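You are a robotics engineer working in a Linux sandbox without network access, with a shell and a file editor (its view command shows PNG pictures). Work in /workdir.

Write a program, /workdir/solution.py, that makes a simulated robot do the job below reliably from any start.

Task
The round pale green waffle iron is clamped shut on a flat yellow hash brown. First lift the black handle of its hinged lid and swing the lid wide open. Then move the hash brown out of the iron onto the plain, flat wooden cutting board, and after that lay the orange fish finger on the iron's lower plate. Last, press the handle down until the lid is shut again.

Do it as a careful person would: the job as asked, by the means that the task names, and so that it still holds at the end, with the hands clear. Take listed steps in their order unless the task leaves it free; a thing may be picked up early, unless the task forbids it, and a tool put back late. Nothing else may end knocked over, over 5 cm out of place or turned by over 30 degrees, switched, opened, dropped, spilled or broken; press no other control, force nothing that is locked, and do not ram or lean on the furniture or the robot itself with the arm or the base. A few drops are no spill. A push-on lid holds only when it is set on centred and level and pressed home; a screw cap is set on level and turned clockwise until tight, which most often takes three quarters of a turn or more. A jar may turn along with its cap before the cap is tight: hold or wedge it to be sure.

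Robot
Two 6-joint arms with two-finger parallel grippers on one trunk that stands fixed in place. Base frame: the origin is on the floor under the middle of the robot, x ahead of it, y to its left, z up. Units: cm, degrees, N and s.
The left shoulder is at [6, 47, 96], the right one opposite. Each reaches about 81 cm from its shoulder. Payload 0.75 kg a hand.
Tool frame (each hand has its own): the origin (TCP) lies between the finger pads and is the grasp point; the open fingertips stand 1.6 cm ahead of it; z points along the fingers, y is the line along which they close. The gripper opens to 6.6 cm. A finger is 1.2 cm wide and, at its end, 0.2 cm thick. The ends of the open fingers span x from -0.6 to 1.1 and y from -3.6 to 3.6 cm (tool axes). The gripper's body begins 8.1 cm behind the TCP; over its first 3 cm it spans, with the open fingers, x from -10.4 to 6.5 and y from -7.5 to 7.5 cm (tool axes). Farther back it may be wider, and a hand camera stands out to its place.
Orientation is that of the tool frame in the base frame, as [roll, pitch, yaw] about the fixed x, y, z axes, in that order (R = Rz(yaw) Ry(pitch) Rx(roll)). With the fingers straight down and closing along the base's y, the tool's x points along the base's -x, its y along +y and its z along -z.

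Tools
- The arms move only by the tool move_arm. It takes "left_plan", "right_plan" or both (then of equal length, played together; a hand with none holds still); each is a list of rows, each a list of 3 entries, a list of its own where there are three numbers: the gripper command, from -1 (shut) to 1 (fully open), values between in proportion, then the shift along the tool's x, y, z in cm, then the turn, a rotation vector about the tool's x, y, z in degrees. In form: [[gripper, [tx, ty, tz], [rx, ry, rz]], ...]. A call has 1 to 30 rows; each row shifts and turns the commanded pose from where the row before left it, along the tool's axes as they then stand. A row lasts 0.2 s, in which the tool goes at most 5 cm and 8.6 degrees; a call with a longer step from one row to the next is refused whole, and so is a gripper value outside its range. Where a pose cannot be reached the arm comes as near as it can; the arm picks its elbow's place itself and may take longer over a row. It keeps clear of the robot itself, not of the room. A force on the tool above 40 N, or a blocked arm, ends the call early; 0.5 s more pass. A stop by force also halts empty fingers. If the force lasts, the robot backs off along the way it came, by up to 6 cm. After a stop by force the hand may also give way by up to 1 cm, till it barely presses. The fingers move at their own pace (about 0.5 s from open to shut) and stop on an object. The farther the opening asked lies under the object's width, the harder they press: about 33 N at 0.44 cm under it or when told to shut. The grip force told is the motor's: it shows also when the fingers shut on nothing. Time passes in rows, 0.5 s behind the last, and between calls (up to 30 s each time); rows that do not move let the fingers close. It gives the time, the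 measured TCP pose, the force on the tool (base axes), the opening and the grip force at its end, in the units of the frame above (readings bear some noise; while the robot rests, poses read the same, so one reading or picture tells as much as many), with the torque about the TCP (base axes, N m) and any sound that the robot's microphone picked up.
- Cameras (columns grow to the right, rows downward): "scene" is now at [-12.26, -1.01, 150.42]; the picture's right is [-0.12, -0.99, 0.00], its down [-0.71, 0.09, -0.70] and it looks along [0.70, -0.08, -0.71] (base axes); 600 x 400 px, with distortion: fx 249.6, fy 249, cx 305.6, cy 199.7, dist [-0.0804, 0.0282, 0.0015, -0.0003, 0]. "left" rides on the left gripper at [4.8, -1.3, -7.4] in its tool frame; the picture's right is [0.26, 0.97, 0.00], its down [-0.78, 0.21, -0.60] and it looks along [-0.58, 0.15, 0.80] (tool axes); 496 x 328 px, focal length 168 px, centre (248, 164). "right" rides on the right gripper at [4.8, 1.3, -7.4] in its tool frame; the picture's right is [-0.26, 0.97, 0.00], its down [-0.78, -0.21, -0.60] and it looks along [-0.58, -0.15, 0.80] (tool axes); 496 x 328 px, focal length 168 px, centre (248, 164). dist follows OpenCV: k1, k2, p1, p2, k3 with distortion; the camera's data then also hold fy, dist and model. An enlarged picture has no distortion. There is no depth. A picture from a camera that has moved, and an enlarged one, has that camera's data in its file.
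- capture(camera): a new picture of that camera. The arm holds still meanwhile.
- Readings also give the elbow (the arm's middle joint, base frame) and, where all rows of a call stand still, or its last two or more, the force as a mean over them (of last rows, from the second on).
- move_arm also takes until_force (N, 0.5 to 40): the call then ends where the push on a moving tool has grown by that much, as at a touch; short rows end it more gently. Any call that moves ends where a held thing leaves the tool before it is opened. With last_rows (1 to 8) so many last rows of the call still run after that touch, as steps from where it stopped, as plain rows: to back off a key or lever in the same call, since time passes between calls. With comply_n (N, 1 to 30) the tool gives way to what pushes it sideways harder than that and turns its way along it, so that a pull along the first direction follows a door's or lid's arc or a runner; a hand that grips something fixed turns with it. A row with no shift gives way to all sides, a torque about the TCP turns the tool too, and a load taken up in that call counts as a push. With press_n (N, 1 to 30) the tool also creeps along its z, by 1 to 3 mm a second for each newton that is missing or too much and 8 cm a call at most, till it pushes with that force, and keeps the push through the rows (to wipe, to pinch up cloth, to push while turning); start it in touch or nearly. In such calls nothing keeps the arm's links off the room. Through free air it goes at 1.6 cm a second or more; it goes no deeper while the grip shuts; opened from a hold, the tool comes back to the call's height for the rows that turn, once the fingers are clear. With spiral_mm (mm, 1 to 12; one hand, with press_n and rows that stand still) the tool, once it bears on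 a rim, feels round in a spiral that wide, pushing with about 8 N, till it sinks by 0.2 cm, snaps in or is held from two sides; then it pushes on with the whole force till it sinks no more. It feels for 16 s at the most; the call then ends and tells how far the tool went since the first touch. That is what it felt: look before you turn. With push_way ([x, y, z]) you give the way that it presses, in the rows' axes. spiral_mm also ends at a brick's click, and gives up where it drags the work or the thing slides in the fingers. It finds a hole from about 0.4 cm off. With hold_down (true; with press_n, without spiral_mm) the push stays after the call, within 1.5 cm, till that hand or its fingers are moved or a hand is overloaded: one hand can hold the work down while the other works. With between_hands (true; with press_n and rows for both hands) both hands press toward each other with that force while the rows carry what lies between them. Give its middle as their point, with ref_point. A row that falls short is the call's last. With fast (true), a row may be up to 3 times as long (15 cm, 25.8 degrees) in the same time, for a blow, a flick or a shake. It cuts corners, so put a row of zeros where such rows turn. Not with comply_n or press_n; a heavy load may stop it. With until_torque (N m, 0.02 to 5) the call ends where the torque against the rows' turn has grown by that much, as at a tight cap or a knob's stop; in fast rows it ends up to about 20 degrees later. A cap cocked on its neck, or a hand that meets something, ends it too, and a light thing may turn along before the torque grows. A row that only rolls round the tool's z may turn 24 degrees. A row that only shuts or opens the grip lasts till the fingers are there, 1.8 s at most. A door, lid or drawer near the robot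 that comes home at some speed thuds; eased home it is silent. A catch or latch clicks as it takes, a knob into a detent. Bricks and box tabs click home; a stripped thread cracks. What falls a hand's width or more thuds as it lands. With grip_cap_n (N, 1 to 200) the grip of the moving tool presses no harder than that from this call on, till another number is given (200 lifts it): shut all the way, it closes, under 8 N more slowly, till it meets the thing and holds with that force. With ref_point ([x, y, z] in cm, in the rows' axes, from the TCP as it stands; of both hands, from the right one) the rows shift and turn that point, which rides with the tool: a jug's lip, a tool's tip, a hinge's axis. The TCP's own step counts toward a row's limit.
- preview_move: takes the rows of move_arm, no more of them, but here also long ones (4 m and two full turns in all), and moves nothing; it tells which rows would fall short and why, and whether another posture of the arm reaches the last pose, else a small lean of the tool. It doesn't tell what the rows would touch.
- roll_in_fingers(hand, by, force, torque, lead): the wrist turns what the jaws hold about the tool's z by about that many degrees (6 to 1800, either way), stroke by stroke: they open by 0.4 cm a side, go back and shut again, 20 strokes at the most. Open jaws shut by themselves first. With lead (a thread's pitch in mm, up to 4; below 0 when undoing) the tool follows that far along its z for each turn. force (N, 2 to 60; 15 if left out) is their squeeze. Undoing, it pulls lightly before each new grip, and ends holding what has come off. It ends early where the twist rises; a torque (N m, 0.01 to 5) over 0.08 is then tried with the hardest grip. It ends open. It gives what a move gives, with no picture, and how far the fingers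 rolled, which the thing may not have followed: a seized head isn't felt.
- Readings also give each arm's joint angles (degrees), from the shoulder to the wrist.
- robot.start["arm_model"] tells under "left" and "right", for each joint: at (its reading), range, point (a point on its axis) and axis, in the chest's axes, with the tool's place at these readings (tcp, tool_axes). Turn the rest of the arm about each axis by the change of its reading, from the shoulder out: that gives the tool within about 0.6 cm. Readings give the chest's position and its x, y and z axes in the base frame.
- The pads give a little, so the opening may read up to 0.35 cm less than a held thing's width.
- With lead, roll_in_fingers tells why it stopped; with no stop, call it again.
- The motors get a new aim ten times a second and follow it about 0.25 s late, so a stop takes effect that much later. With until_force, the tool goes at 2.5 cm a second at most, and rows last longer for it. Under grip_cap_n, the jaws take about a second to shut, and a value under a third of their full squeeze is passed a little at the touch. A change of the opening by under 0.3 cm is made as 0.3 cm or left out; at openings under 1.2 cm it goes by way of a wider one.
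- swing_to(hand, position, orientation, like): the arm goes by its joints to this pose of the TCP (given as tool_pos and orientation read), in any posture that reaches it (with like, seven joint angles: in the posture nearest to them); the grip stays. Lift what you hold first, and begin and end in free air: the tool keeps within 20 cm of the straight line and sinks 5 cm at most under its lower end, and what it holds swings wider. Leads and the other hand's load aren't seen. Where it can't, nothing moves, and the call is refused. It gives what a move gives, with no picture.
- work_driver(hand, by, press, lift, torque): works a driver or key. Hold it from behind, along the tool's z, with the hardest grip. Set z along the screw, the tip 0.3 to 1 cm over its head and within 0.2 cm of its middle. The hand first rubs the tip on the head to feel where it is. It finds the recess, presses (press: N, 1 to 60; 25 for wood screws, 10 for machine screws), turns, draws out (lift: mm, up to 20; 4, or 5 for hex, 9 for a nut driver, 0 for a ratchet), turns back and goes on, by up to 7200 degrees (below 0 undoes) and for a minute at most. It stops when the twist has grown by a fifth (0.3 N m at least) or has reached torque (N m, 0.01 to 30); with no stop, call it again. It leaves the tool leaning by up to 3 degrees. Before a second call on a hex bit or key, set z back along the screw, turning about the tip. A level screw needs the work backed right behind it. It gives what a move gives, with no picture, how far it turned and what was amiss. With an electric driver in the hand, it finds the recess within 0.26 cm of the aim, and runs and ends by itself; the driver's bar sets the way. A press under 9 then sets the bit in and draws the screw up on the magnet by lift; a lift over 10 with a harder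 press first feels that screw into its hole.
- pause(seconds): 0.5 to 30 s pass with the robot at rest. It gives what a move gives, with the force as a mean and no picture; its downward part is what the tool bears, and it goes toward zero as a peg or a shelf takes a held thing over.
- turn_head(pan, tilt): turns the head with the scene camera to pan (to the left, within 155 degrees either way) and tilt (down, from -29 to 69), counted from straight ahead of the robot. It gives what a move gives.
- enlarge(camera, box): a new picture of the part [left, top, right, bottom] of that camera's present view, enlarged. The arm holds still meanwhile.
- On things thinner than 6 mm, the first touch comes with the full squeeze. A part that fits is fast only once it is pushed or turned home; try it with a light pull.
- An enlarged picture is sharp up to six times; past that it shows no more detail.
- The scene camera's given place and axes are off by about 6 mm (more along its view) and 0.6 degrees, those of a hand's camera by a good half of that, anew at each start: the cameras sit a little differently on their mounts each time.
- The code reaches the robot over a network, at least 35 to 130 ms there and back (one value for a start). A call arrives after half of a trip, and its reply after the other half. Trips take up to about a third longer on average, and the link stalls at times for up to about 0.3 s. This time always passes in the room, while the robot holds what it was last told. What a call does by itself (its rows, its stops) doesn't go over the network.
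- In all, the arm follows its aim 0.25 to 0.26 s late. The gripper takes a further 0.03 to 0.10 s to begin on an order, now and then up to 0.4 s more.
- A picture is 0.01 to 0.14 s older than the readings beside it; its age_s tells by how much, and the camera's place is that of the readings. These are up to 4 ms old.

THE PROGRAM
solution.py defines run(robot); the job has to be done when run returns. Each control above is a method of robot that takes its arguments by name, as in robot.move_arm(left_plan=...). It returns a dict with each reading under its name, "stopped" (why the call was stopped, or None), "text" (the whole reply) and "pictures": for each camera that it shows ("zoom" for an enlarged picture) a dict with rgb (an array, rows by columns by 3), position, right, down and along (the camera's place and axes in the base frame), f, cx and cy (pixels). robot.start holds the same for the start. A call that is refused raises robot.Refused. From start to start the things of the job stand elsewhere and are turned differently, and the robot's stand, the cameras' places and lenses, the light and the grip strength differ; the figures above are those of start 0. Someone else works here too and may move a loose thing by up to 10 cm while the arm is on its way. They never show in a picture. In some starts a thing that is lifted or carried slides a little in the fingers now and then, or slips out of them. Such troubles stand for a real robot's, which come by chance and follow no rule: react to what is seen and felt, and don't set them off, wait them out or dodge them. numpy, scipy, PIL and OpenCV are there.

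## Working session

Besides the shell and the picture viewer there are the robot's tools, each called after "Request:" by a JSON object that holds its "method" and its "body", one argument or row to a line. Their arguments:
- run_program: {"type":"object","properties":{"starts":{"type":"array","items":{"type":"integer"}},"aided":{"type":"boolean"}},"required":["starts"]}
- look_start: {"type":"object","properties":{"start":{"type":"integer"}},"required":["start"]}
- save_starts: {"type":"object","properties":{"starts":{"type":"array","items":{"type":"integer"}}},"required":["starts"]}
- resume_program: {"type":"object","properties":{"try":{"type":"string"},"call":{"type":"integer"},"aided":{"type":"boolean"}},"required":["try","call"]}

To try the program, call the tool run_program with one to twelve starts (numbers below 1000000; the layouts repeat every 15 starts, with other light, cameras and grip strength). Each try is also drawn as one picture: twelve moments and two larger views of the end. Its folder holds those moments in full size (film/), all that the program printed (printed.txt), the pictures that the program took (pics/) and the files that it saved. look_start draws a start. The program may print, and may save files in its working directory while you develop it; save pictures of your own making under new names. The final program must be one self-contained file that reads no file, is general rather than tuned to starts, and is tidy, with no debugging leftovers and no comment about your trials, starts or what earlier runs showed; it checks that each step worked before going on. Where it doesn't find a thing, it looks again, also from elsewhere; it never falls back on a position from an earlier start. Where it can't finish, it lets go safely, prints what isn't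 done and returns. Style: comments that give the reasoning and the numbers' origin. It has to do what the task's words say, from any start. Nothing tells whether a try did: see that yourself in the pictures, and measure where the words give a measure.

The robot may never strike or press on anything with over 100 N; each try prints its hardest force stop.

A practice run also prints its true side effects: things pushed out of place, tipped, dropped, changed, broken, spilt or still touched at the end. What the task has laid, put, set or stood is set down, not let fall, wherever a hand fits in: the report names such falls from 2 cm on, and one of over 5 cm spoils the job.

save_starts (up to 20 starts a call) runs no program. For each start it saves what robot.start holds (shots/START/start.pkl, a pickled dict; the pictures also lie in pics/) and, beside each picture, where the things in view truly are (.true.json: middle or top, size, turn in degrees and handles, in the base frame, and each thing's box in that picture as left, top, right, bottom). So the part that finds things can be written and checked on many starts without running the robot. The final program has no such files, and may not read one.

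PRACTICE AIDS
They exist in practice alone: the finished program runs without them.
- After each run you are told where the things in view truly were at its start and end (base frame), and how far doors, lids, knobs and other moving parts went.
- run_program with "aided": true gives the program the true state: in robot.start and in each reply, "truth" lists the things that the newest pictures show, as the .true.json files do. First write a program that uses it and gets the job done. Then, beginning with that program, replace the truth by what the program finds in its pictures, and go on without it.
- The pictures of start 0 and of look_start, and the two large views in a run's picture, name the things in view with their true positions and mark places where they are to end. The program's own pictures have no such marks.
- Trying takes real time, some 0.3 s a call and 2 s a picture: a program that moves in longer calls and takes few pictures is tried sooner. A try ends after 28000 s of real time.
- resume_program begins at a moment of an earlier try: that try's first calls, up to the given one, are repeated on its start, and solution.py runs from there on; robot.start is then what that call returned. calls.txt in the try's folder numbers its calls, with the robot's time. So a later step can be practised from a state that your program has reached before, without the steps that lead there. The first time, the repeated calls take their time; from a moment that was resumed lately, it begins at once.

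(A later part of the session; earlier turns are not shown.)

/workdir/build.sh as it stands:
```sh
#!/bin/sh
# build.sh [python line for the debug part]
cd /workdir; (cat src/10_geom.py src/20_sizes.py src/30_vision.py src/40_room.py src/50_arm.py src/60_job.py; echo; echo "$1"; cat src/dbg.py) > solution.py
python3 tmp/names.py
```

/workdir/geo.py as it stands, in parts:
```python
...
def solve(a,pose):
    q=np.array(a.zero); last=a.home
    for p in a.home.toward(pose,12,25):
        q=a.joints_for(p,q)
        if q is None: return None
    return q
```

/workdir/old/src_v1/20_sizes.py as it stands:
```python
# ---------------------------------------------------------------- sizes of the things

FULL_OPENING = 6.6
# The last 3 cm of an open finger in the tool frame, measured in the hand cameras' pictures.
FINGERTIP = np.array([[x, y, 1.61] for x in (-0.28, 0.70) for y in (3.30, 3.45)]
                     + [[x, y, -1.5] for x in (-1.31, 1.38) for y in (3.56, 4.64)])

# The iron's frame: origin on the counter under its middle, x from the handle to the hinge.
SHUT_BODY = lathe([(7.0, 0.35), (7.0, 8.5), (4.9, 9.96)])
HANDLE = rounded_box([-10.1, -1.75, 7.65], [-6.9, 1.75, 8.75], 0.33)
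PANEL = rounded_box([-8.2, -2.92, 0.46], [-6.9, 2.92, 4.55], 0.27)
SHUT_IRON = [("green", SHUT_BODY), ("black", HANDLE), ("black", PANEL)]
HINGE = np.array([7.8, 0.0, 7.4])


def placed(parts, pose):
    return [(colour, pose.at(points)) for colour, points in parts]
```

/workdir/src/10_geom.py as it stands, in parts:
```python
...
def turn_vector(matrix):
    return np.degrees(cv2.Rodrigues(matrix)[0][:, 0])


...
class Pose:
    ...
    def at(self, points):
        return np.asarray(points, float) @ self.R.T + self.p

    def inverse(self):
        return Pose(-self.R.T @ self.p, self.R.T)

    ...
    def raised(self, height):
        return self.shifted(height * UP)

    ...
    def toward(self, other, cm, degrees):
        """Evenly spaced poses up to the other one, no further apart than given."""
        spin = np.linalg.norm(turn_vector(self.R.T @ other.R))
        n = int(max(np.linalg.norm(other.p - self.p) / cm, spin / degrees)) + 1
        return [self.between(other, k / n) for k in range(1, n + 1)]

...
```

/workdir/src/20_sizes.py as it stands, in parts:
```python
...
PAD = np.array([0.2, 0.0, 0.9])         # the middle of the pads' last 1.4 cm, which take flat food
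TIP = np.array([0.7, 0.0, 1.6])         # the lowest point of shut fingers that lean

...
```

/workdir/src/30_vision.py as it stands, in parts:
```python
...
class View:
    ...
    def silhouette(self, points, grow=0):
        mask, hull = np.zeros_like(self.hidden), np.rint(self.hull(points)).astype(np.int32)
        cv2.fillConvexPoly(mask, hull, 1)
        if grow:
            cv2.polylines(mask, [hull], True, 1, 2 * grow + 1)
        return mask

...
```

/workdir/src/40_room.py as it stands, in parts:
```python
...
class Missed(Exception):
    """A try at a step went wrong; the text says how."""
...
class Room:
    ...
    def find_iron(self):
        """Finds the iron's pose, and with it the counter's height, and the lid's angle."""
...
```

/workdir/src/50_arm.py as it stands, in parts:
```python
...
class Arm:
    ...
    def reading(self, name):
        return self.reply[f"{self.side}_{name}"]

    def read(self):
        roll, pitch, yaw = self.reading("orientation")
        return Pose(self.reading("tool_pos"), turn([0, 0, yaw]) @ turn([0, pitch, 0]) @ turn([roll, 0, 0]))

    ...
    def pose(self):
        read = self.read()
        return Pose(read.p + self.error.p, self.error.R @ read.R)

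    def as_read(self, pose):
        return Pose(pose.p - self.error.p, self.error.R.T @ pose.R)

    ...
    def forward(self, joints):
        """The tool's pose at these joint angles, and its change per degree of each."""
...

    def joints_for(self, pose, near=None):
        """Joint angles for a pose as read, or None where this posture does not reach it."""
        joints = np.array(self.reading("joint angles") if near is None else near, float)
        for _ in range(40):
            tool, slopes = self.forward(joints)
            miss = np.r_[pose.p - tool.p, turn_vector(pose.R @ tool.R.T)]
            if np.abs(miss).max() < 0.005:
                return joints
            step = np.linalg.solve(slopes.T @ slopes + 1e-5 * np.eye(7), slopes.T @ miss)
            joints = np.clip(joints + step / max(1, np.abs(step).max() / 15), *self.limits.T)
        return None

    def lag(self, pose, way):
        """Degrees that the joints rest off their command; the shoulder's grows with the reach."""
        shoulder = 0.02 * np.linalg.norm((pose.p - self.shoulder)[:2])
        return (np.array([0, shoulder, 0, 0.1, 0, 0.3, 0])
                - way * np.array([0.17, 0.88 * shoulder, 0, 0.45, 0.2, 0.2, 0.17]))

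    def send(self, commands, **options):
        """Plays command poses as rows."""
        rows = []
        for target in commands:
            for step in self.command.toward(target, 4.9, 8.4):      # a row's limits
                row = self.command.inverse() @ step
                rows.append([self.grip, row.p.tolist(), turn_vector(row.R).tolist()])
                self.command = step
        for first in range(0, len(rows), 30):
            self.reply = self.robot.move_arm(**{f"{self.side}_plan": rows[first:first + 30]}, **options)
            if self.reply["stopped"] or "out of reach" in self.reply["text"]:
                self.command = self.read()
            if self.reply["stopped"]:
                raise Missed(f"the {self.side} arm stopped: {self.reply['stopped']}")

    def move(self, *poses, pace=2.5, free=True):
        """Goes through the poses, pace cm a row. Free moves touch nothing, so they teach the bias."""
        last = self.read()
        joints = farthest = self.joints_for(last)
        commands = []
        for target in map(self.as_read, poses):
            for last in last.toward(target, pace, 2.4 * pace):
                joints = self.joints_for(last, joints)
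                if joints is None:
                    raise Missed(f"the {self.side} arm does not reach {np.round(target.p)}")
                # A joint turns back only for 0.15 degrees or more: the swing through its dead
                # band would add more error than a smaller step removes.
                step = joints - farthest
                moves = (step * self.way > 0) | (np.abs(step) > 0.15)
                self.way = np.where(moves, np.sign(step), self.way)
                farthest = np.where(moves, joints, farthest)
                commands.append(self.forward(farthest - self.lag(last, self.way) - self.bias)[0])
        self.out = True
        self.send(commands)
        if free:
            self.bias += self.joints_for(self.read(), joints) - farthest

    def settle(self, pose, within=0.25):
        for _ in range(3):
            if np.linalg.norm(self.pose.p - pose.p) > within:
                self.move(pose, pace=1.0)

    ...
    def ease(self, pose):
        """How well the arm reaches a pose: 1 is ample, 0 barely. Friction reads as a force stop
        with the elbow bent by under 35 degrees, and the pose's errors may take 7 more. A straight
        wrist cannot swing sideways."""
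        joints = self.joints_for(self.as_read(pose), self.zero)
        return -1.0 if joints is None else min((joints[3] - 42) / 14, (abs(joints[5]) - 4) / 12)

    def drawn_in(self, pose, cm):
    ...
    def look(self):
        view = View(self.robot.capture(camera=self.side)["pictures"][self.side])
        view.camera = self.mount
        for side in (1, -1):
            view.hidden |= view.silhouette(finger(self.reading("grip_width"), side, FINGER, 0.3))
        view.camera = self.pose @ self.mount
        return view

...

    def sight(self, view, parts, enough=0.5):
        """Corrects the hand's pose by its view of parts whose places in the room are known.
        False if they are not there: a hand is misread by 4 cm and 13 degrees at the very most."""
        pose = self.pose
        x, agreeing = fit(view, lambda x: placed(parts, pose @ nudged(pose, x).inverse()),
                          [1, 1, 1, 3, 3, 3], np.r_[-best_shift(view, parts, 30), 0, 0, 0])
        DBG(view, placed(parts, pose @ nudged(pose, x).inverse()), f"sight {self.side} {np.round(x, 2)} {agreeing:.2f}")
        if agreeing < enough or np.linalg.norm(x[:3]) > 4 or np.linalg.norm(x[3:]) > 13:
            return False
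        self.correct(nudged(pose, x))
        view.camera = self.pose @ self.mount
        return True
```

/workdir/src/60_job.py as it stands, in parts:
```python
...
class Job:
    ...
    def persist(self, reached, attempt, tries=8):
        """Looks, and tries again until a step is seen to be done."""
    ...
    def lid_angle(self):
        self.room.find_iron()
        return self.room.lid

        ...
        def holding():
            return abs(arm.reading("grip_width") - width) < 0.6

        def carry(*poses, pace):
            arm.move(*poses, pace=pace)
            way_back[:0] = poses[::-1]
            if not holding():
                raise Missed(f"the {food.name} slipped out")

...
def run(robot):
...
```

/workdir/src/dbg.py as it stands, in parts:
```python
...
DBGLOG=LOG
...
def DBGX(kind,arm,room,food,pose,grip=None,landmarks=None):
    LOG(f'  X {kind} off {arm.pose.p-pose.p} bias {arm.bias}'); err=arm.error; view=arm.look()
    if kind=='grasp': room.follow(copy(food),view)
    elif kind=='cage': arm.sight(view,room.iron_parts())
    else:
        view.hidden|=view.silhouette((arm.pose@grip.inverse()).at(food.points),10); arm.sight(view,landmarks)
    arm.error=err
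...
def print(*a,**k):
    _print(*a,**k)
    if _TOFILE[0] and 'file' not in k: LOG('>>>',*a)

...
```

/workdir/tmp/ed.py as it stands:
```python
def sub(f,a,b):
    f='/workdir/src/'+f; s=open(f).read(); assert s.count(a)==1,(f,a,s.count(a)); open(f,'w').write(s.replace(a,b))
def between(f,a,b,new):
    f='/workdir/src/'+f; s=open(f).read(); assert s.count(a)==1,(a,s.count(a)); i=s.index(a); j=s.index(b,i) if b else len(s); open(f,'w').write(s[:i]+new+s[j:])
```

```bash
cd /workdir && cat src/60_job*
```

```text
# ---------------------------------------------------------------- the job

WIDE_OPEN = 98.0        # degrees; the lid's stop is at 100, and pushing on it would rock the iron
PAD_HEIGHT = 0.95       # cm above what the food lies on; the fingertips then clear that by 0.1
FOOD_GRIP = 4.5         # N; soft food dents from 7 N on, and the first touch overshoots a little


def at_handle(iron, angle, side):
    """The hand round the handle at a lid angle, coming from the iron's left (+1) or right (-1).
    It leans down at first, to keep its body off the counter, and ends turned toward its shoulder."""
    lid, share = lid_at(angle), np.clip(angle / 100, 0, 1)
    z = attitude(-side * (75 - 20 * share ** 2), 70 + 18 * share)[:, 2]
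    x = -side * np.cross(lid.R[:, 2], z)
    x /= np.linalg.norm(x)
    return iron @ Pose(lid.at([-9.0, side * 1.0, 8.2]), np.column_stack([x, np.cross(z, x), z]))


def on_panel(iron, side):
    """The shut fingers' tip on the top of the control panel, under the handle and off the switch."""
    R = attitude(-side * 66, 48) @ turn([0, 0, -side * 40])
    return iron @ Pose([-7.7, side * 2.2, PANEL[:, 2].max()] - R @ [0.6, 0, 1.6], R)


class Job:
    def __init__(self, robot):
        self.room = Room(robot)
        self.arms = {1: Arm(robot, "left"), -1: Arm(robot, "right")}
        for arm in self.arms.values():
            arm.calibrate_camera()

    def persist(self, reached, attempt, tries=8):
        """Looks, and tries again until a step is seen to be done."""
        while not reached():
            tries -= 1
            if tries < 0:
                raise Unfinished("it failed at every try")
            try:
                attempt()
            except Missed as miss:
                print(f"Trying again: {miss}")
            finally:
                for arm in self.arms.values():
                    arm.withdraw()

    def find(self, thing):
        """Looks for a thing with the head, then with each hand from beside the iron."""
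        room = self.room
        if any(room.spot(thing, view, enlarged=True) for view in room.overviews()):
            return
        for side, arm in self.arms.items():
            try:
                arm.set_opening(FULL_OPENING)
                arm.move(Pose(room.iron.p + [-14, side * 18, 20], attitude(-side * 20, 15)))
                view = arm.look()
                arm.sight(view, room.iron_parts())
                if room.spot(thing, view, enlarged=False):
                    return
            except Missed as miss:
                print(f"Looking on: {miss}")
            finally:
                arm.withdraw()
        raise Unfinished(f"the {thing.name} is not to be seen")

    def sight_iron(self, arm, *poses):
        """Closes in on the iron. At each pose it makes sure that the iron is still there, and
        goes on only once a look has shown the hand near where it should be."""
        for pose in poses:
            for _ in range(3):
                arm.move(pose)
                if not arm.sight(arm.look(), self.room.iron_parts()):
                    raise Missed("the iron is not where it was")
                if np.linalg.norm(arm.pose.p - pose.p) < 1.2:
                    break

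    # ---- the lid

    def lid_angle(self):
        self.room.find_iron()
        return self.room.lid

    def lifting_side(self):
        """The side whose arm follows the handle more easily while the other holds the base."""
        def ease(side):
            arc = [at_handle(self.room.iron, angle, side) for angle in (0, 50, WIDE_OPEN)]
            return min([self.arms[side].ease(pose) for pose in arc]
                       + [self.arms[-side].ease(on_panel(self.room.iron, -side))])

        return max(self.arms, key=ease)

    def near_handle(self, side):
        """Brings the fingers up beside the handle. They will only cage it, with 1.5 cm of play:
        a firm pinch would drag the light iron along with every error of the arm."""
        arm, cage = self.arms[side], at_handle(self.room.iron, self.room.lid, side)
        arm.set_opening(FULL_OPENING)   # the camera looks out between the fingers
        self.sight_iron(arm, cage.backed(11).raised(4))
        arm.set_opening(3.2)
        self.sight_iron(arm, cage.backed(4))
        arm.settle(cage.backed(4))
        return cage

    def swing(self, side, start, end):
        angles = np.linspace(start, end, int(abs(end - start) / 4) + 2)
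        self.arms[side].move(*[at_handle(self.room.iron, angle, side) for angle in angles], pace=1.5, free=False)
        self.room.lid = end

    def open_lid(self):
        """The catch holds more than the iron weighs, so one hand holds the base down. The arms
        give about 1 cm for 4 N; both lean in by turns, the holder ahead, until the handle rises."""
        side = self.lifting_side()
        lifter, holder, press = self.arms[side], self.arms[-side], on_panel(self.room.iron, -side)
        cage = self.near_handle(side)
        holder.set_opening(0.0)
        self.sight_iron(holder, press.backed(9).raised(3), press.backed(2).raised(1))
        holder.settle(press.backed(2).raised(1))
        holder.move(press.raised(0.7), pace=0.8)
        holder.settle(press.raised(0.7))
        holder.move(press.raised(-2), pace=0.5, free=False)
        lifter.move(cage, pace=0.8)
        lifter.settle(cage)
        DBGX('cage', lifter, self.room, None, cage)
        for angle in self.room.lid + np.arange(4, 33, 2):
            if abs(holder.pose.p[2] - press.p[2]) > 0.8:
                break
            if lifter.pose.p[2] - cage.p[2] > 2.2 or self.room.lid > 10:
                holder.move(press.raised(-2), pace=0.5, free=False)
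                self.swing(side, angle, WIDE_OPEN)
                lifter.withdraw()
                return
            holder.move(press.raised(-1.2 - 0.25 * angle), pace=0.5, free=False)
            lifter.move(at_handle(self.room.iron, angle, side), pace=0.5, free=False)
        lifter.move(cage, pace=0.8, free=False)
        raise Missed("the catch did not let go while the base was held down")

    def shut_lid(self):
        """Swings the lid down and presses the handle, 2 N more at each step, until the catch clicks."""
        side = self.lifting_side()
        arm, cage = self.arms[side], self.near_handle(side)
        arm.move(cage, pace=0.8)
        DBGX('cage', arm, self.room, None, cage)
        self.swing(side, self.room.lid, 0)
        shut = at_handle(self.room.iron, 0, side)
        for depth in np.arange(0.5, 7, 0.5):
            if "click" in arm.reply["text"] or arm.pose.p[2] < shut.p[2] - 1.2:
                break
            arm.move(shut.raised(-depth), pace=0.5, free=False)

    # ---- the food

    def lies_on_board(self):
        room, food = self.room, self.room.hash_brown
        room.find_iron()
        self.find(room.board)
        self.find(food)
        return food.set_down and room.over_board(food.pose.at(food.points)).all()

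    def lies_on_plate(self):
        room, food = self.room, self.room.fish_finger
        room.find_iron()
        self.find(food)
        points = food.pose.at(food.points)
        return food.set_down and room.in_well(points).all() and points[:, 2].max() < room.iron.p[2] + RIM

    @staticmethod
    def way_in(arm, grasp):
        """Two poses to look from, and one with the fingertips just over the food. The hand's
        camera sees only what lies ahead of the fingers, so the hand backs off along them."""
        looks = [arm.drawn_in(grasp.backed(cm).raised(0.3 * cm), 0.4 * cm) for cm in (10, 5)]
        return looks + [grasp.raised(1.2).backed(1.5), grasp]

    def way_over(self, arm, grasp, release):
        """Up out of the well, on with the food 2 cm above its rim, a look at the goal, and down."""
        lifted, look = grasp.raised(2.6).backed(1.6), self.way_in(arm, release)[0]
        onward = lifted.between(look, 0.3)
        onward = onward.raised(max(0, self.room.iron.p[2] + RIM + 3.8 - onward.p[2]))
        return [lifted, onward, look, release.raised(2).backed(1.2), release]

    def spare(self, arm, poses, points, graze=0.3):
        """The lesser of an arm's ease and its hand's room in cm along a way; -1 if it collides.
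        A slight graze is borne: the arm yields by 0.3 cm under about 1 N."""
        ease = min(map(arm.ease, poses))
        if ease < -0.5:
            return ease
        way = [step for a, b in zip(poses, poses[1:]) for step in a.toward(b, 3, 10)]
        gap = min(self.room.clearance(step, points) for step in way)
        return min(ease, gap + 0.3) if gap > -graze else -1.0

    def plan(self, food, goal, graze):
        """The arm and grip that take the food to the goal with most to spare, or None.
        The hand must lean toward the far goal, so it already leans as much when it grips."""
        best = (-0.5, None)
        for arm, (middle, heading, width), back, lean in product(
                self.arms.values(), food.holds, (0, 180), range(25, 51, 5)):
            R = attitude(heading + back, lean)
            grip = Pose(np.r_[middle, PAD_HEIGHT] - R @ PAD, R)
            grasp, points = food.pose @ grip, hand_points(min(width + 1.6, FULL_OPENING))
            # An off-centre grip lets the food droop, and a steep lean brings the camera low.
            off_centre = level(np.r_[middle, 0], heading).inverse().at(food.points)[:, 0].mean()
            cost = 0.2 * abs(off_centre) + 0.002 * lean
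            picking = min(self.spare(arm, [arm.home] + self.way_in(arm, grasp), points, graze),
                          1 + 3 * self.room.headroom(grasp.at(points))) - cost
            points = np.vstack([points, grip.inverse().at(food.points)])
            for off in (0, 20, -20, 40, -40) if picking > best[0] else ():
                release = level(goal, heading_of(goal - arm.shoulder) + off - heading - back) @ grip
                score = min(picking, self.spare(arm, self.way_over(arm, grasp, release), points) - cost)
                best = best_of([best, (score, (arm, grip, width, release))])
        DBGPLAN(best, food)
        return best[1]

    def close_in(self, arm, food, grip, opening):
        """Brings the hand down to the food, and sees at each stop that it still lies there. The
        iron sets the hand's pose right from afar, and again where the fingers go into its well."""
        room, in_well = self.room, self.room.in_well(food.pose.p)
        for stop, pace in enumerate((2.5, 2.5, 1.2)):
            if stop < 2:
                arm.set_opening(opening if stop else FULL_OPENING)
            arm.move(self.way_in(arm, food.pose @ grip)[stop], pace=pace)
            view, was = arm.look(), food.pose.p
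            if stop < 1 + in_well and not arm.sight(view, room.iron_parts()) and in_well:
                raise Missed("the iron is not where it was")
            # Until the food has been seen from the hand, the hand's own error may be in the shift.
            if not room.follow(food, view) or (stop or in_well) and np.linalg.norm(food.pose.p - was) > 1.2:
                raise Missed(f"the {food.name} is not where it was")
        above, down = self.way_in(arm, food.pose @ grip)[2:]
        arm.settle(above, 0.15)
        arm.move(down, pace=0.5, free=False)

    def slide(self, food, shift):
        """Draws food along with the fingertips on its top. Their rubber drags it only while the
        fingers lean by under 40 degrees, and the better the less they lean."""
        top, opening, ways = food.pose.at([0, 0, food.height]), 1.4, []
        for arm, off, lean in product(self.arms.values(), range(-40, 41, 20), range(10, 41, 5)):
            R = attitude(heading_of(top - arm.shoulder) + off, lean)
            touch = Pose(top - R @ TIP, R)
            way = [arm.home] + self.way_in(arm, touch) + [touch.shifted(shift)]
            spare = self.spare(arm, way, hand_points(opening))
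            if spare > -0.5:
                ways.append((min(spare, 0.5) - 0.04 * lean, arm, food.pose.inverse() @ touch))
        if not ways:
            raise Unfinished(f"no hand has a way to the {food.name}")
        _, arm, grip = best_of(ways)
        DBGLOG(f'  slide {arm.side} {_:.2f} heading {heading_of((food.pose@grip).R[:,2]):.0f} lean {np.degrees(np.arccos(-(food.pose@grip).R[2,2])):.0f} by {shift}')
        self.close_in(arm, food, grip, opening)
        pressed = (food.pose @ grip).raised(-1.0)       # about 4 N
        arm.move(pressed, pressed.shifted(shift), pace=0.5, free=False)

    def pick(self, arm, food, grip, width):
        opening = min(width + 1.6, FULL_OPENING)
        self.close_in(arm, food, grip, opening)
        if not self.room.follow(food, arm.look()) or np.linalg.norm((food.pose @ grip).p - arm.pose.p) > 0.9:
            food.misses += 1
            raise Missed(f"the {food.name} is not between the fingers")
        grasp = food.pose @ grip
        DBGLOG(f'  X grasp off {arm.pose.p - grasp.p}')
        if arm.pose.p[2] > grasp.p[2] + 0.25:       # friction has stopped the arm short
            arm.move(grasp.raised(grasp.p[2] - arm.pose.p[2]), pace=0.5, free=False)
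        for _ in range(3):              # so light a grip may take several seconds to close
            if arm.set_opening(0.0, FOOD_GRIP) < width:
                break
        if abs(arm.reading("grip_width") - width) > 0.6:
            arm.set_opening(opening)
            raise Missed(f"the fingers did not close on the {food.name}")

    def transfer(self, food, goal, landmarks):
        # Food near the iron's wall is first slid clear, unless the fingers have room beside it;
        # each miss asks for more room.
        shift = self.room.way_clear(food)
        hemmed_in = np.linalg.norm(shift) > 1.2
        plan = self.plan(food, goal, -0.3 * food.misses if hemmed_in else 0.3)
        if plan is None and hemmed_in:
            return self.slide(food, shift)
        if plan is None:
            raise Unfinished(f"no hand has a way to carry the {food.name}")
        arm, grip, width, release = plan
        self.pick(arm, food, grip, width)
        food.set_down, way_back = False, [food.pose @ grip]
        lifted, onward, look, above, _ = self.way_over(arm, way_back[0], release)

        def holding():
            return abs(arm.reading("grip_width") - width) < 0.6

        def carry(*poses, pace):
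            arm.move(*poses, pace=pace)
            way_back[:0] = poses[::-1]
            if not holding():
                raise Missed(f"the {food.name} slipped out")

        try:
            carry(lifted, pace=1.0)
            carry(onward, look, pace=2)
            view = arm.look()
            view.hidden |= view.silhouette((arm.pose @ grip.inverse()).at(food.points), 10)
            if not arm.sight(view, landmarks):
                raise Missed(f"the place for the {food.name} is not where it was")
            carry(above, pace=1.2)
            arm.settle(above)
            DBGX('above', arm, self.room, food, above, grip, landmarks)
            arm.move(release.raised(-0.15), pace=0.5, free=False)
            DBGLOG(f'  X release off {arm.pose.p - release.p}')
            food.set_down = holding()
        except Missed:
            if holding():
                arm.move(*way_back, pace=1.2, free=False)
            raise
        finally:
            arm.set_opening(min(width + 1.2, FULL_OPENING))

    def take_out_hash_brown(self):
        board = self.room.board
        self.transfer(self.room.hash_brown, board.pose.p + board.height * UP, board.parts())

    def lay_in_fish_finger(self):
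        room = self.room
        self.transfer(room.fish_finger, room.iron.p + PLATE * UP, room.iron_parts())


def run(robot):
    job = Job(robot)
    steps = [("open the lid", lambda: job.lid_angle() > 88, job.open_lid),
             ("move the hash brown onto the board", job.lies_on_board, job.take_out_hash_brown),
             ("lay the fish finger on the plate", job.lies_on_plate, job.lay_in_fish_finger),
             ("shut the lid", lambda: job.lid_angle() < 1.0, job.shut_lid),
             ("leave the hash brown on the board", job.lies_on_board, job.take_out_hash_brown)]
    for k, (_, reached, attempt) in enumerate(steps):
        try:
            job.persist(reached, attempt)
        except (Unfinished, Missed, robot.Refused) as trouble:
            print(f"Not done: {'; '.join(step[0] for step in steps[k:])} ({trouble})")
            return
    print("Done.")
```

```bash
cd /workdir && cat src/dbg.py; cat tmp/ed.py; cat tmp/names.py; cat summ.py; ls runs | tail -5; cat lg.sh lg2.sh
```

```text
import pickle
np.set_printoptions(precision=2, suppress=True, linewidth=200)
_N=[0]
def LOG(*a):
    if _TOFILE[0]:
        with open('log.txt','a') as f: print(*a,file=f)
    else: print(*a)
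_TOFILE=[False]
_run=run
def run(robot):
    _TOFILE[0]=True; _run(robot)
def DBG(view, parts, text):
    if text.startswith('cal'): return
    _N[0]+=1
    if _TOFILE[0]: pickle.dump(dict(png=cv2.imencode('.png',view.rgb)[1],hid=cv2.imencode('.png',view.hidden)[1],f=view.f,c=view.centre,p=view.camera.p,R=view.camera.R,parts=[(k,b.astype(np.float32)) for k,b in parts],text=text),open(f'fit{_N[0]:02d}.pkl','wb'))
    im=view.rgb[:,:,::-1].copy(); im[view.hidden>0]=im[view.hidden>0]*0.7+np.array([60,0,0])
    for k,b in parts: cv2.polylines(im,[(view.hull(b)*16).astype(np.int32)],True,(0,0,255),1,cv2.LINE_AA,4)
    cv2.putText(im,text[-50:],(3,im.shape[0]-6),0,0.45,(0,255,255),1)
    cv2.imwrite(f'dbg{_N[0]:02d}.jpg',im,[1,92]); LOG(f'  dbg{_N[0]:02d}',text)
DBGLOG=LOG
def DBGPLAN(best,food):
    if best[1] is None: return LOG('  plan none')
    sc,(arm,grip,width,release)=best; g=food.pose@grip
    LOG(f'  plan {food.name} {arm.side} score {sc:.2f} heading {heading_of(g.R[:,2]):.0f} -> {heading_of(release.R[:,2]):.0f} lean {np.degrees(np.arccos(-g.R[2,2])):.0f} pad {grip.at(PAD)} width {width:.2f}')
def DBGX(kind,arm,room,food,pose,grip=None,landmarks=None):
    LOG(f'  X {kind} off {arm.pose.p-pose.p} bias {arm.bias}'); err=arm.error; view=arm.look()
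    if kind=='grasp': room.follow(copy(food),view)
    elif kind=='cage': arm.sight(view,room.iron_parts())
    else:
        view.hidden|=view.silhouette((arm.pose@grip.inverse()).at(food.points),10); arm.sight(view,landmarks)
    arm.error=err
def TRUTH(r,name,key='centre'):
    return next((t for t in r.get('truth',[]) if t['name']==name and key in t),None)
def STATE(r):
    l,i=TRUTH(r,'waffle iron lid'),TRUTH(r,'waffle iron'); out=''
    if l: out+=f" lid {l['now']}"
    if i: out+=f" iron {i['centre']} {i['yaw']} t{i['tilt']}"
    for n in ('hash brown','fish finger'):
        t=TRUTH(r,n)
        if t: out+=f" {n[0]} {t['centre']} {t.get('yaw')} t{t.get('tilt')}"
    return out
_send=Arm.send
def send(self,commands,**o):
    try: _send(self,commands,**o)
    finally:
        r=self.reply; q=self.reading('joint angles')
        extra=[l[:150] for l in r['text'].split('\n') if any(w in l for w in ('reach','sound','click','thud','hear'))]
        LOG(f"{r['t']:.1f} {self.side[0]} p{self.pose.p} c-r{self.command.p-self.read().p} F{np.linalg.norm(self.reading('wrist_force')):.0f} w{self.reading('grip_width')}/{self.reading('grip_force')} q {q[3]:.0f} {q[4]:.0f} {q[5]:.0f}{STATE(r)}",r['stopped'] or '',*extra)
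Arm.send=send

_print=print
def print(*a,**k):
    _print(*a,**k)
    if _TOFILE[0] and 'file' not in k: LOG('>>>',*a)

import os
_INJ=dict(drop=_DROP, n=0) if '_DROP' in globals() else None
if _INJ:
    # practice only: let go of the food once per food, at a random share of the way to the goal
    _move=Arm.move; _pick=Job.pick; _seen=set(); _due=[None]
    def pick(self,arm,food,grip,width):
        _pick(self,arm,food,grip,width)
        if food.name not in _seen:
            _seen.add(food.name); rng=np.random.default_rng(int(abs(arm.home.p[0]*1000+arm.home.p[1]*77777+arm.home.p[2]*333))+len(_seen)); _due[0]=[int(rng.choice([1,1,1,2])),rng.uniform(0,1),width]
    def move(self,*poses,**o):
        if _due[0]:
            if _due[0][0]==0:
                _,share,width=_due[0]; _due[0]=None
                way=[]; last=self.pose
                for p in poses: way+=last.toward(p,1,5); last=p
                k=max(1,int(share*len(way))); _move(self,*way[:k],pace=2); self.set_opening(6.6); print(f'DROP at {self.pose.p}')
                raise Missed('injected drop')
            _due[0][0]-=1
        return _move(self,*poses,**o)
    Arm.move=move; Job.pick=pick

if '_SHOVE' in globals():
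    # practice only: first slide the hash brown to the wall in a random direction
    _take=Job.take_out_hash_brown; _did=[]
    def take(self):
        if _did: return _take(self)
        _did.append(1); a=self.arms[1].home.p; rng=np.random.default_rng(int(abs(a[0]*1000+a[1]*77777+a[2]*333))); ang=np.radians(rng.choice(_SHOVE))
        self.slide(self.room.hash_brown,3.8*np.array([np.cos(ang),np.sin(ang),0]))
    Job.take_out_hash_brown=take
def sub(f,a,b):
    f='/workdir/src/'+f; s=open(f).read(); assert s.count(a)==1,(f,a,s.count(a)); open(f,'w').write(s.replace(a,b))
def between(f,a,b,new):
    f='/workdir/src/'+f; s=open(f).read(); assert s.count(a)==1,(a,s.count(a)); i=s.index(a); j=s.index(b,i) if b else len(s); open(f,'w').write(s[:i]+new+s[j:])
import ast,builtins,symtable,sys
src=open('/workdir/solution.py').read(); t=symtable.symtable(src,'s','exec'); top={s.get_name() for s in t.get_symbols() if s.is_assigned() or s.is_imported() or s.is_namespace()}
def walk(t):
    for s in t.get_symbols():
        if s.is_global() and s.get_name() not in top and not hasattr(builtins,s.get_name()): print('undefined',s.get_name(),'in',t.get_name())
    for c in t.get_children(): walk(c)
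walk(t)
import sys,re,glob,numpy as np
for d in sys.argv[1:]:
  for r in sorted(glob.glob(f'runs/{d}_start*')):
    L=open(r+'/log.txt').read().split('\n'); out=[]; z0=None; F=0
    for l in L:
        m=re.search(r' F(\d+) ',l)
        if m: F=max(F,int(m[1]))
        if 'dbg' in l:
            a=l.split()[-1] if 'sight' in l else re.search(r' a([\d.]+)',l)[1]; a=a.replace('0.','.').replace('1.00','1')
            if 'sight' in l: out.append('s'+a)
            else:
                z=float(re.search(r'\[([^]]*)\]',l)[1].split()[2])
                if ' iron ' in l: z0=z; out.append('I'+a)
                else: out.append(l.split()[1][0].upper()+a+(f'({z-z0:.1f})' if out and out[-1][0]=='s' else ''))
        if 'plan' in l and 'score' in l: w=l.split(); out.append(f"|{w[3][0]}{w[5]},h{w[7]},l{w[11]}|")
        if '>>>' in l: out.append('<'+l[4:].replace('Trying again: ','')[:70]+'>')
    print(r[5:],f'Fmax{F}',' '.join(out))
024_start52
024_start54
024_start56
024_start57
024_start58
#!/bin/sh
# lg.sh run_dir from_pattern to_pattern keep(h f iron lid)
K="$4"; F=""
for k in h f iron; do case " $K " in *" $k "*) ;; *) F="$F s/ $k \[[^]]*\] [-0-9.]* t[0-9]*//;";; esac; done
case " $K " in *" lid "*) ;; *) F="$F /dbg/!s/ lid [-0-9.]*//;";; esac
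sed -n "/$2/,/${3:-ZZZZ}/p" runs/$1/log.txt | sed -e 's/  */ /g' -e 's/\[ /[/g' -e 's/ \]/]/g' -e 's/(the readings are.*//' -e "$F" | cut -c1-230
#!/bin/sh
# lg2.sh run from to food(h|f) maxlines
O=f; [ "$4" = f ] && O=h
sed -n "/$2/,/$3/p" runs/$1/log.txt | sed -e 's/  */ /g' -e 's/\[ /[/g' -e 's/ \]/]/g' -e '/dbg/!s/ lid [-0-9.]*//' -e '/dbg/!s/ iron \[[^]]*\] [-0-9.]* t[0-9]*//' -e "s/ $O \[[^]]*\] [-0-9.]* t[0-9]*//" -e 's/ q [-0-9]* [-0-9]* [-0-9]*//' | cut -c1-150 | head -${5:-60}
```

```bash
cd /workdir && cp -r src src_v24 && python3 - <<'EOF'
exec(open('/workdir/tmp/ed.py').read())
between('50_arm.py','    def joints_for(self, pose, near=None):','    def lag(', '''    def joints_for(self, pose, near):
        """The joint angles, sought from those given, that come nearest to a pose as read, and
        whether they reach it."""
        joints = np.array(near, float)
        for _ in range(40):
            tool, slopes = self.forward(joints)
            miss = np.r_[pose.p - tool.p, turn_vector(pose.R @ tool.R.T)]
            if np.abs(miss).max() < 0.005:
                return joints, True
            step = np.linalg.solve(slopes.T @ slopes + 1e-5 * np.eye(7), slopes.T @ miss)
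            joints = np.clip(joints + step / max(1, np.abs(step).max() / 15), *self.limits.T)
        return joints, False

''')
between('50_arm.py','    def send(self, commands, **options):','    def settle(', '''    def send(self, commands, **options):
        """Plays command poses as rows, within the limits of a row and of a call."""
        way = [self.command]
        for target in commands:
            way += way[-1].toward(target, 4.9, 8.4)
        for first in range(0, len(way) - 1, 30):
            poses = way[first:first + 31]
            steps = [a.inverse() @ b for a, b in zip(poses, poses[1:])]
            rows = [[self.grip, step.p.tolist(), turn_vector(step.R).tolist()] for step in steps]
            try:
                self.reply = self.robot.move_arm(**{f"{self.side}_plan": rows}, **options)
            except self.robot.Refused as refusal:
                raise Missed(f"a move of the {self.side} arm was refused: {refusal}") from refusal
            cut_short = self.reply["stopped"] or "out of reach" in self.reply["text"]
            self.command = self.read() if cut_short else poses[-1]
            if self.reply["stopped"]:
                raise Missed(f"the {self.side} arm stopped: {self.reply['stopped']}")

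    def move(self, *poses, pace=2.5, free=True):
        """Goes through the poses, pace cm a row. Free moves touch nothing, so they teach the bias;
        friction explains no more than 2 degrees of it."""
        last = self.read()
        joints = farthest = self.joints_for(last, self.reading("joint angles"))[0]
        commands = []
        for target in map(self.as_read, poses):
            for last in last.toward(target, pace, 2.4 * pace):
                joints, reached = self.joints_for(last, joints)
                if not reached:
                    raise Missed(f"the {self.side} arm does not reach {np.round(target.p)}")
                # A joint turns back only for 0.15 degrees or more: the swing through its dead
                # band would add more error than a smaller step removes.
                step = joints - farthest
                moves = (step * self.way > 0) | (np.abs(step) > 0.15)
                self.way = np.where(moves, np.sign(step), self.way)
                farthest = np.where(moves, joints, farthest)
                commands.append(self.forward(farthest - self.lag(last, self.way) - self.bias)[0])
        self.out = True
        self.send(commands)
        if free:
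            self.bias = np.clip(self.bias + self.joints_for(self.read(), joints)[0] - farthest, -2, 2)

''')
sub('50_arm.py','''        joints = self.joints_for(self.as_read(pose), self.zero)
        return -1.0 if joints is None else min((joints[3] - 42) / 14, (abs(joints[5]) - 4) / 12)
''','''        joints, reached = self.joints_for(self.as_read(pose), self.zero)
        return min((joints[3] - 42) / 14, (abs(joints[5]) - 4) / 12) if reached else -1.0
''')
sub('50_arm.py','def sight(self, view, parts, enough=0.5):','def sight(self, view, parts):')
sub('50_arm.py','if agreeing < enough or','if agreeing < 0.5 or')
sub('20_sizes.py',"# the lowest point of shut fingers that lean","# the edge of the fingertips that is lowest when they lean")
sub('60_job.py',"        DBGX('cage', lifter, self.room, None, cage)\n","")
sub('60_job.py',"        DBGX('cage', arm, self.room, None, cage)\n","")
between('60_job.py','''        try:
            carry(lifted, pace=1.0)''','''        except Missed:
            if holding():''','''        def sight_goal():
            view = arm.look()
            view.hidden |= view.silhouette((arm.pose @ grip.inverse()).at(food.points), 10)
            if not arm.sight(view, landmarks):
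                raise Missed(f"the place for the {food.name} is not where it was")

        try:
            carry(lifted, pace=1.0)
            carry(onward, look, pace=2)
            sight_goal()
            carry(above, pace=1.2)
            sight_goal()
            arm.settle(above)
            arm.move(release.raised(-0.15), pace=0.5, free=False)
            DBGLOG(f'  X release off {arm.pose.p - release.p}')
            food.set_down = holding()
''')
between('60_job.py','def run(robot):',None,'''def run(robot):
    job = Job(robot)
    steps = [("open the lid", job.stands_open, job.open_lid),
             ("move the hash brown onto the board", job.lies_on_board, job.take_out_hash_brown),
             ("lay the fish finger on the plate", job.lies_on_plate, job.lay_in_fish_finger),
             ("shut the lid", job.is_shut, job.shut_lid)]
    # The hash brown lies in the open while the rest is done, so it is looked at once more.
    for k, (name, reached, attempt) in enumerate(steps + steps[1:2]):
        try:
            job.persist(reached, attempt)
        except (Unfinished, Missed, robot.Refused) as trouble:
            print(f"Not done: {'; '.join([name] + [step[0] for step in steps[k + 1:]])} ({trouble})")
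            return
    print("Done.")
''')
sub('60_job.py','''    def lid_angle(self):
        self.room.find_iron()
        return self.room.lid
''','''    def stands_open(self):
        """From about upright on, the lid stays open by itself."""
        self.room.find_iron()
        return self.room.lid > 88

    def is_shut(self):
        """A lid that only rests on its catch gapes by more than a degree."""
        self.room.find_iron()
        return self.room.lid < 1.0
''')
EOF
grep -l click runs/02[0-4]*/log.txt | wc -l; ls -d runs/02[0-4]*/ | wc -l; for r in runs/024_start5[2-4]; do grep -n -i "click" $r/log.txt | cut -c1-260; tail -12 $r/log.txt | cut -c1-200; done
```

```text
9
20
159:229.3 l p[37.2   2.44 98.93] c-r[-0.29  0.04 -1.81] F13 w3.31/3.6 q 108 108 31 lid 0.5 iron [46.6, 1.3, 94.6] -88.0 t0 h [44.2, 23.3, 93.0] -90.0 t0 f [47.1, 1.1, 96.6] 53.0 t0  heard: click
  dbg54 sight left [-0.17 -0.06  0.06  0.26  0.08 -0.52] 0.73
225.0 l p[37.23  2.61 99.41] c-r[-0.19 -0.07 -0.89] F10 w3.25/2.0 q 107 102 29 lid 2.1 iron [46.6, 1.3, 94.6] -88.0 t0 h [44.2, 23.3, 93.0] -90.0 t0 f [47.1, 1.1, 96.6] 53.0 t0 
226.2 l p[37.24  2.48 99.38] c-r[-0.31  0.01 -1.29] F11 w3.29/2.3 q 108 106 30 lid 1.9 iron [46.6, 1.3, 94.6] -88.0 t0 h [44.2, 23.3, 93.0] -90.0 t0 f [47.1, 1.1, 96.6] 53.0 t0 
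227.7 l p[37.27  2.51 99.27] c-r[-0.37 -0.   -1.73] F14 w3.31/3.4 q 108 106 30 lid 1.7 iron [46.6, 1.3, 94.6] -88.0 t0 h [44.2, 23.3, 93.0] -90.0 t0 f [47.1, 1.1, 96.6] 53.0 t0 
229.3 l p[37.2   2.44 98.93] c-r[-0.29  0.04 -1.81] F13 w3.31/3.6 q 108 108 31 lid 0.5 iron [46.6, 1.3, 94.6] -88.0 t0 h [44.2, 23.3, 93.0] -90.0 t0 f [47.1, 1.1, 96.6] 53.0 t0  heard: click
231.4 l p[ 35.72   8.87 101.61] c-r[-0.2   0.25  1.43] F16 w3.19/0.0 q 119 101 35 lid -0.0 iron [46.6, 1.3, 94.6] -88.0 t0 h [44.2, 23.3, 93.0] -90.0 t0 f [47.1, 1.1, 96.6] 53.0 t0 
234.6 l p[ 29.79  46.61 115.98] c-r[0.31 0.29 0.03] F14 w3.19/0.0 q 91 -2 109 lid -0.0 h [44.2, 23.3, 93.0] -90.0 t0 f [47.1, 1.1, 96.6] 53.0 t0 
  dbg55 iron [45.32  0.73 90.68] 1.7 lid -0.0 a0.93 n1
  dbg56 iron [45.33  0.72 90.69] 1.6 lid -0.1 a0.92 n1
  dbg57 cutting board [42.67 22.38 90.78] -0.3 t0 s1.00 a1.00
  dbg58 hash brown [43.03 22.65 91.9 ] -0.7 t0 s1.00 a0.81
>>> Done.
165:233.4 r p[43.88 -3.67 99.27] c-r[-0.27 -0.14 -1.56] F11 w3.3/3.2 q 104 105 32 lid 0.2 iron [52.0, -3.0, 94.6] -90.0 t0 h [49.0, 18.2, 93.0] -91.0 t0 f [52.4, -3.1, 96.6] 23.0 t0  heard: click
  dbg55 sight right [-0.23  0.02  0.08 -0.71 -0.24 -0.78] 0.76
229.5 r p[43.97 -3.73 99.92] c-r[-0.36 -0.07 -0.72] F8 w3.24/1.2 q 103 99 30 lid 2.2 iron [52.0, -3.0, 94.6] -90.0 t0 h [49.0, 18.2, 93.0] -91.0 t0 f [52.4, -3.1, 96.6] 23.0 t0 
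230.7 r p[43.95 -3.71 99.79] c-r[-0.45 -0.03 -1.02] F10 w3.27/2.3 q 104 102 31 lid 1.9 iron [52.0, -3.0, 94.6] -90.0 t0 h [49.0, 18.2, 93.0] -91.0 t0 f [52.4, -3.1, 96.6] 23.0 t0 
231.9 r p[43.89 -3.74 99.71] c-r[-0.39 -0.   -1.44] F10 w3.3/2.8 q 104 103 31 lid 1.8 iron [52.0, -3.0, 94.6] -90.0 t0 h [49.0, 18.2, 93.0] -91.0 t0 f [52.4, -3.1, 96.6] 23.0 t0 
233.4 r p[43.88 -3.67 99.27] c-r[-0.27 -0.14 -1.56] F11 w3.3/3.2 q 104 105 32 lid 0.2 iron [52.0, -3.0, 94.6] -90.0 t0 h [49.0, 18.2, 93.0] -91.0 t0 f [52.4, -3.1, 96.6] 23.0 t0  heard: click
235.4 r p[ 42.4  -10.24 102.1 ] c-r[-0.34 -0.34  1.43] F16 w3.19/0.0 q 115 99 36 lid -0.0 iron [52.0, -3.0, 94.6] -90.0 t0 h [49.0, 18.2, 93.0] -91.0 t0 f [52.4, -3.1, 96.6] 23.0 t0 
238.7 r p[ 30.14 -46.67 115.62] c-r[-0.51 -0.46  0.69] F8 w3.19/0.0 q 97 -4 105 lid -0.0 h [49.0, 18.2, 93.0] -91.0 t0 f [52.4, -3.1, 96.6] 23.0 t0 
  dbg56 iron [52.34 -2.47 91.45] 0.4 lid -0.2 a0.95 n1
  dbg57 iron [52.36 -2.46 91.42] 0.4 lid -0.2 a0.93 n1
  dbg58 cutting board [48.97 18.52 91.42] 0.5 t0 s1.00 a1.00
  dbg59 hash brown [48.84 18.51 92.76] -1.9 t2 s1.00 a0.87
>>> Done.
```

```bash
cd /workdir && python3 - <<'EOF'
exec(open('/workdir/tmp/ed.py').read())
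sub('60_job.py','"""A lid that only rests on its catch gapes by more than a degree."""','"""A lid that only rests on its catch gapes by 2 degrees."""')
EOF
./build.sh "_DROP=1"
```

```text
undefined _SHOVE in take
```

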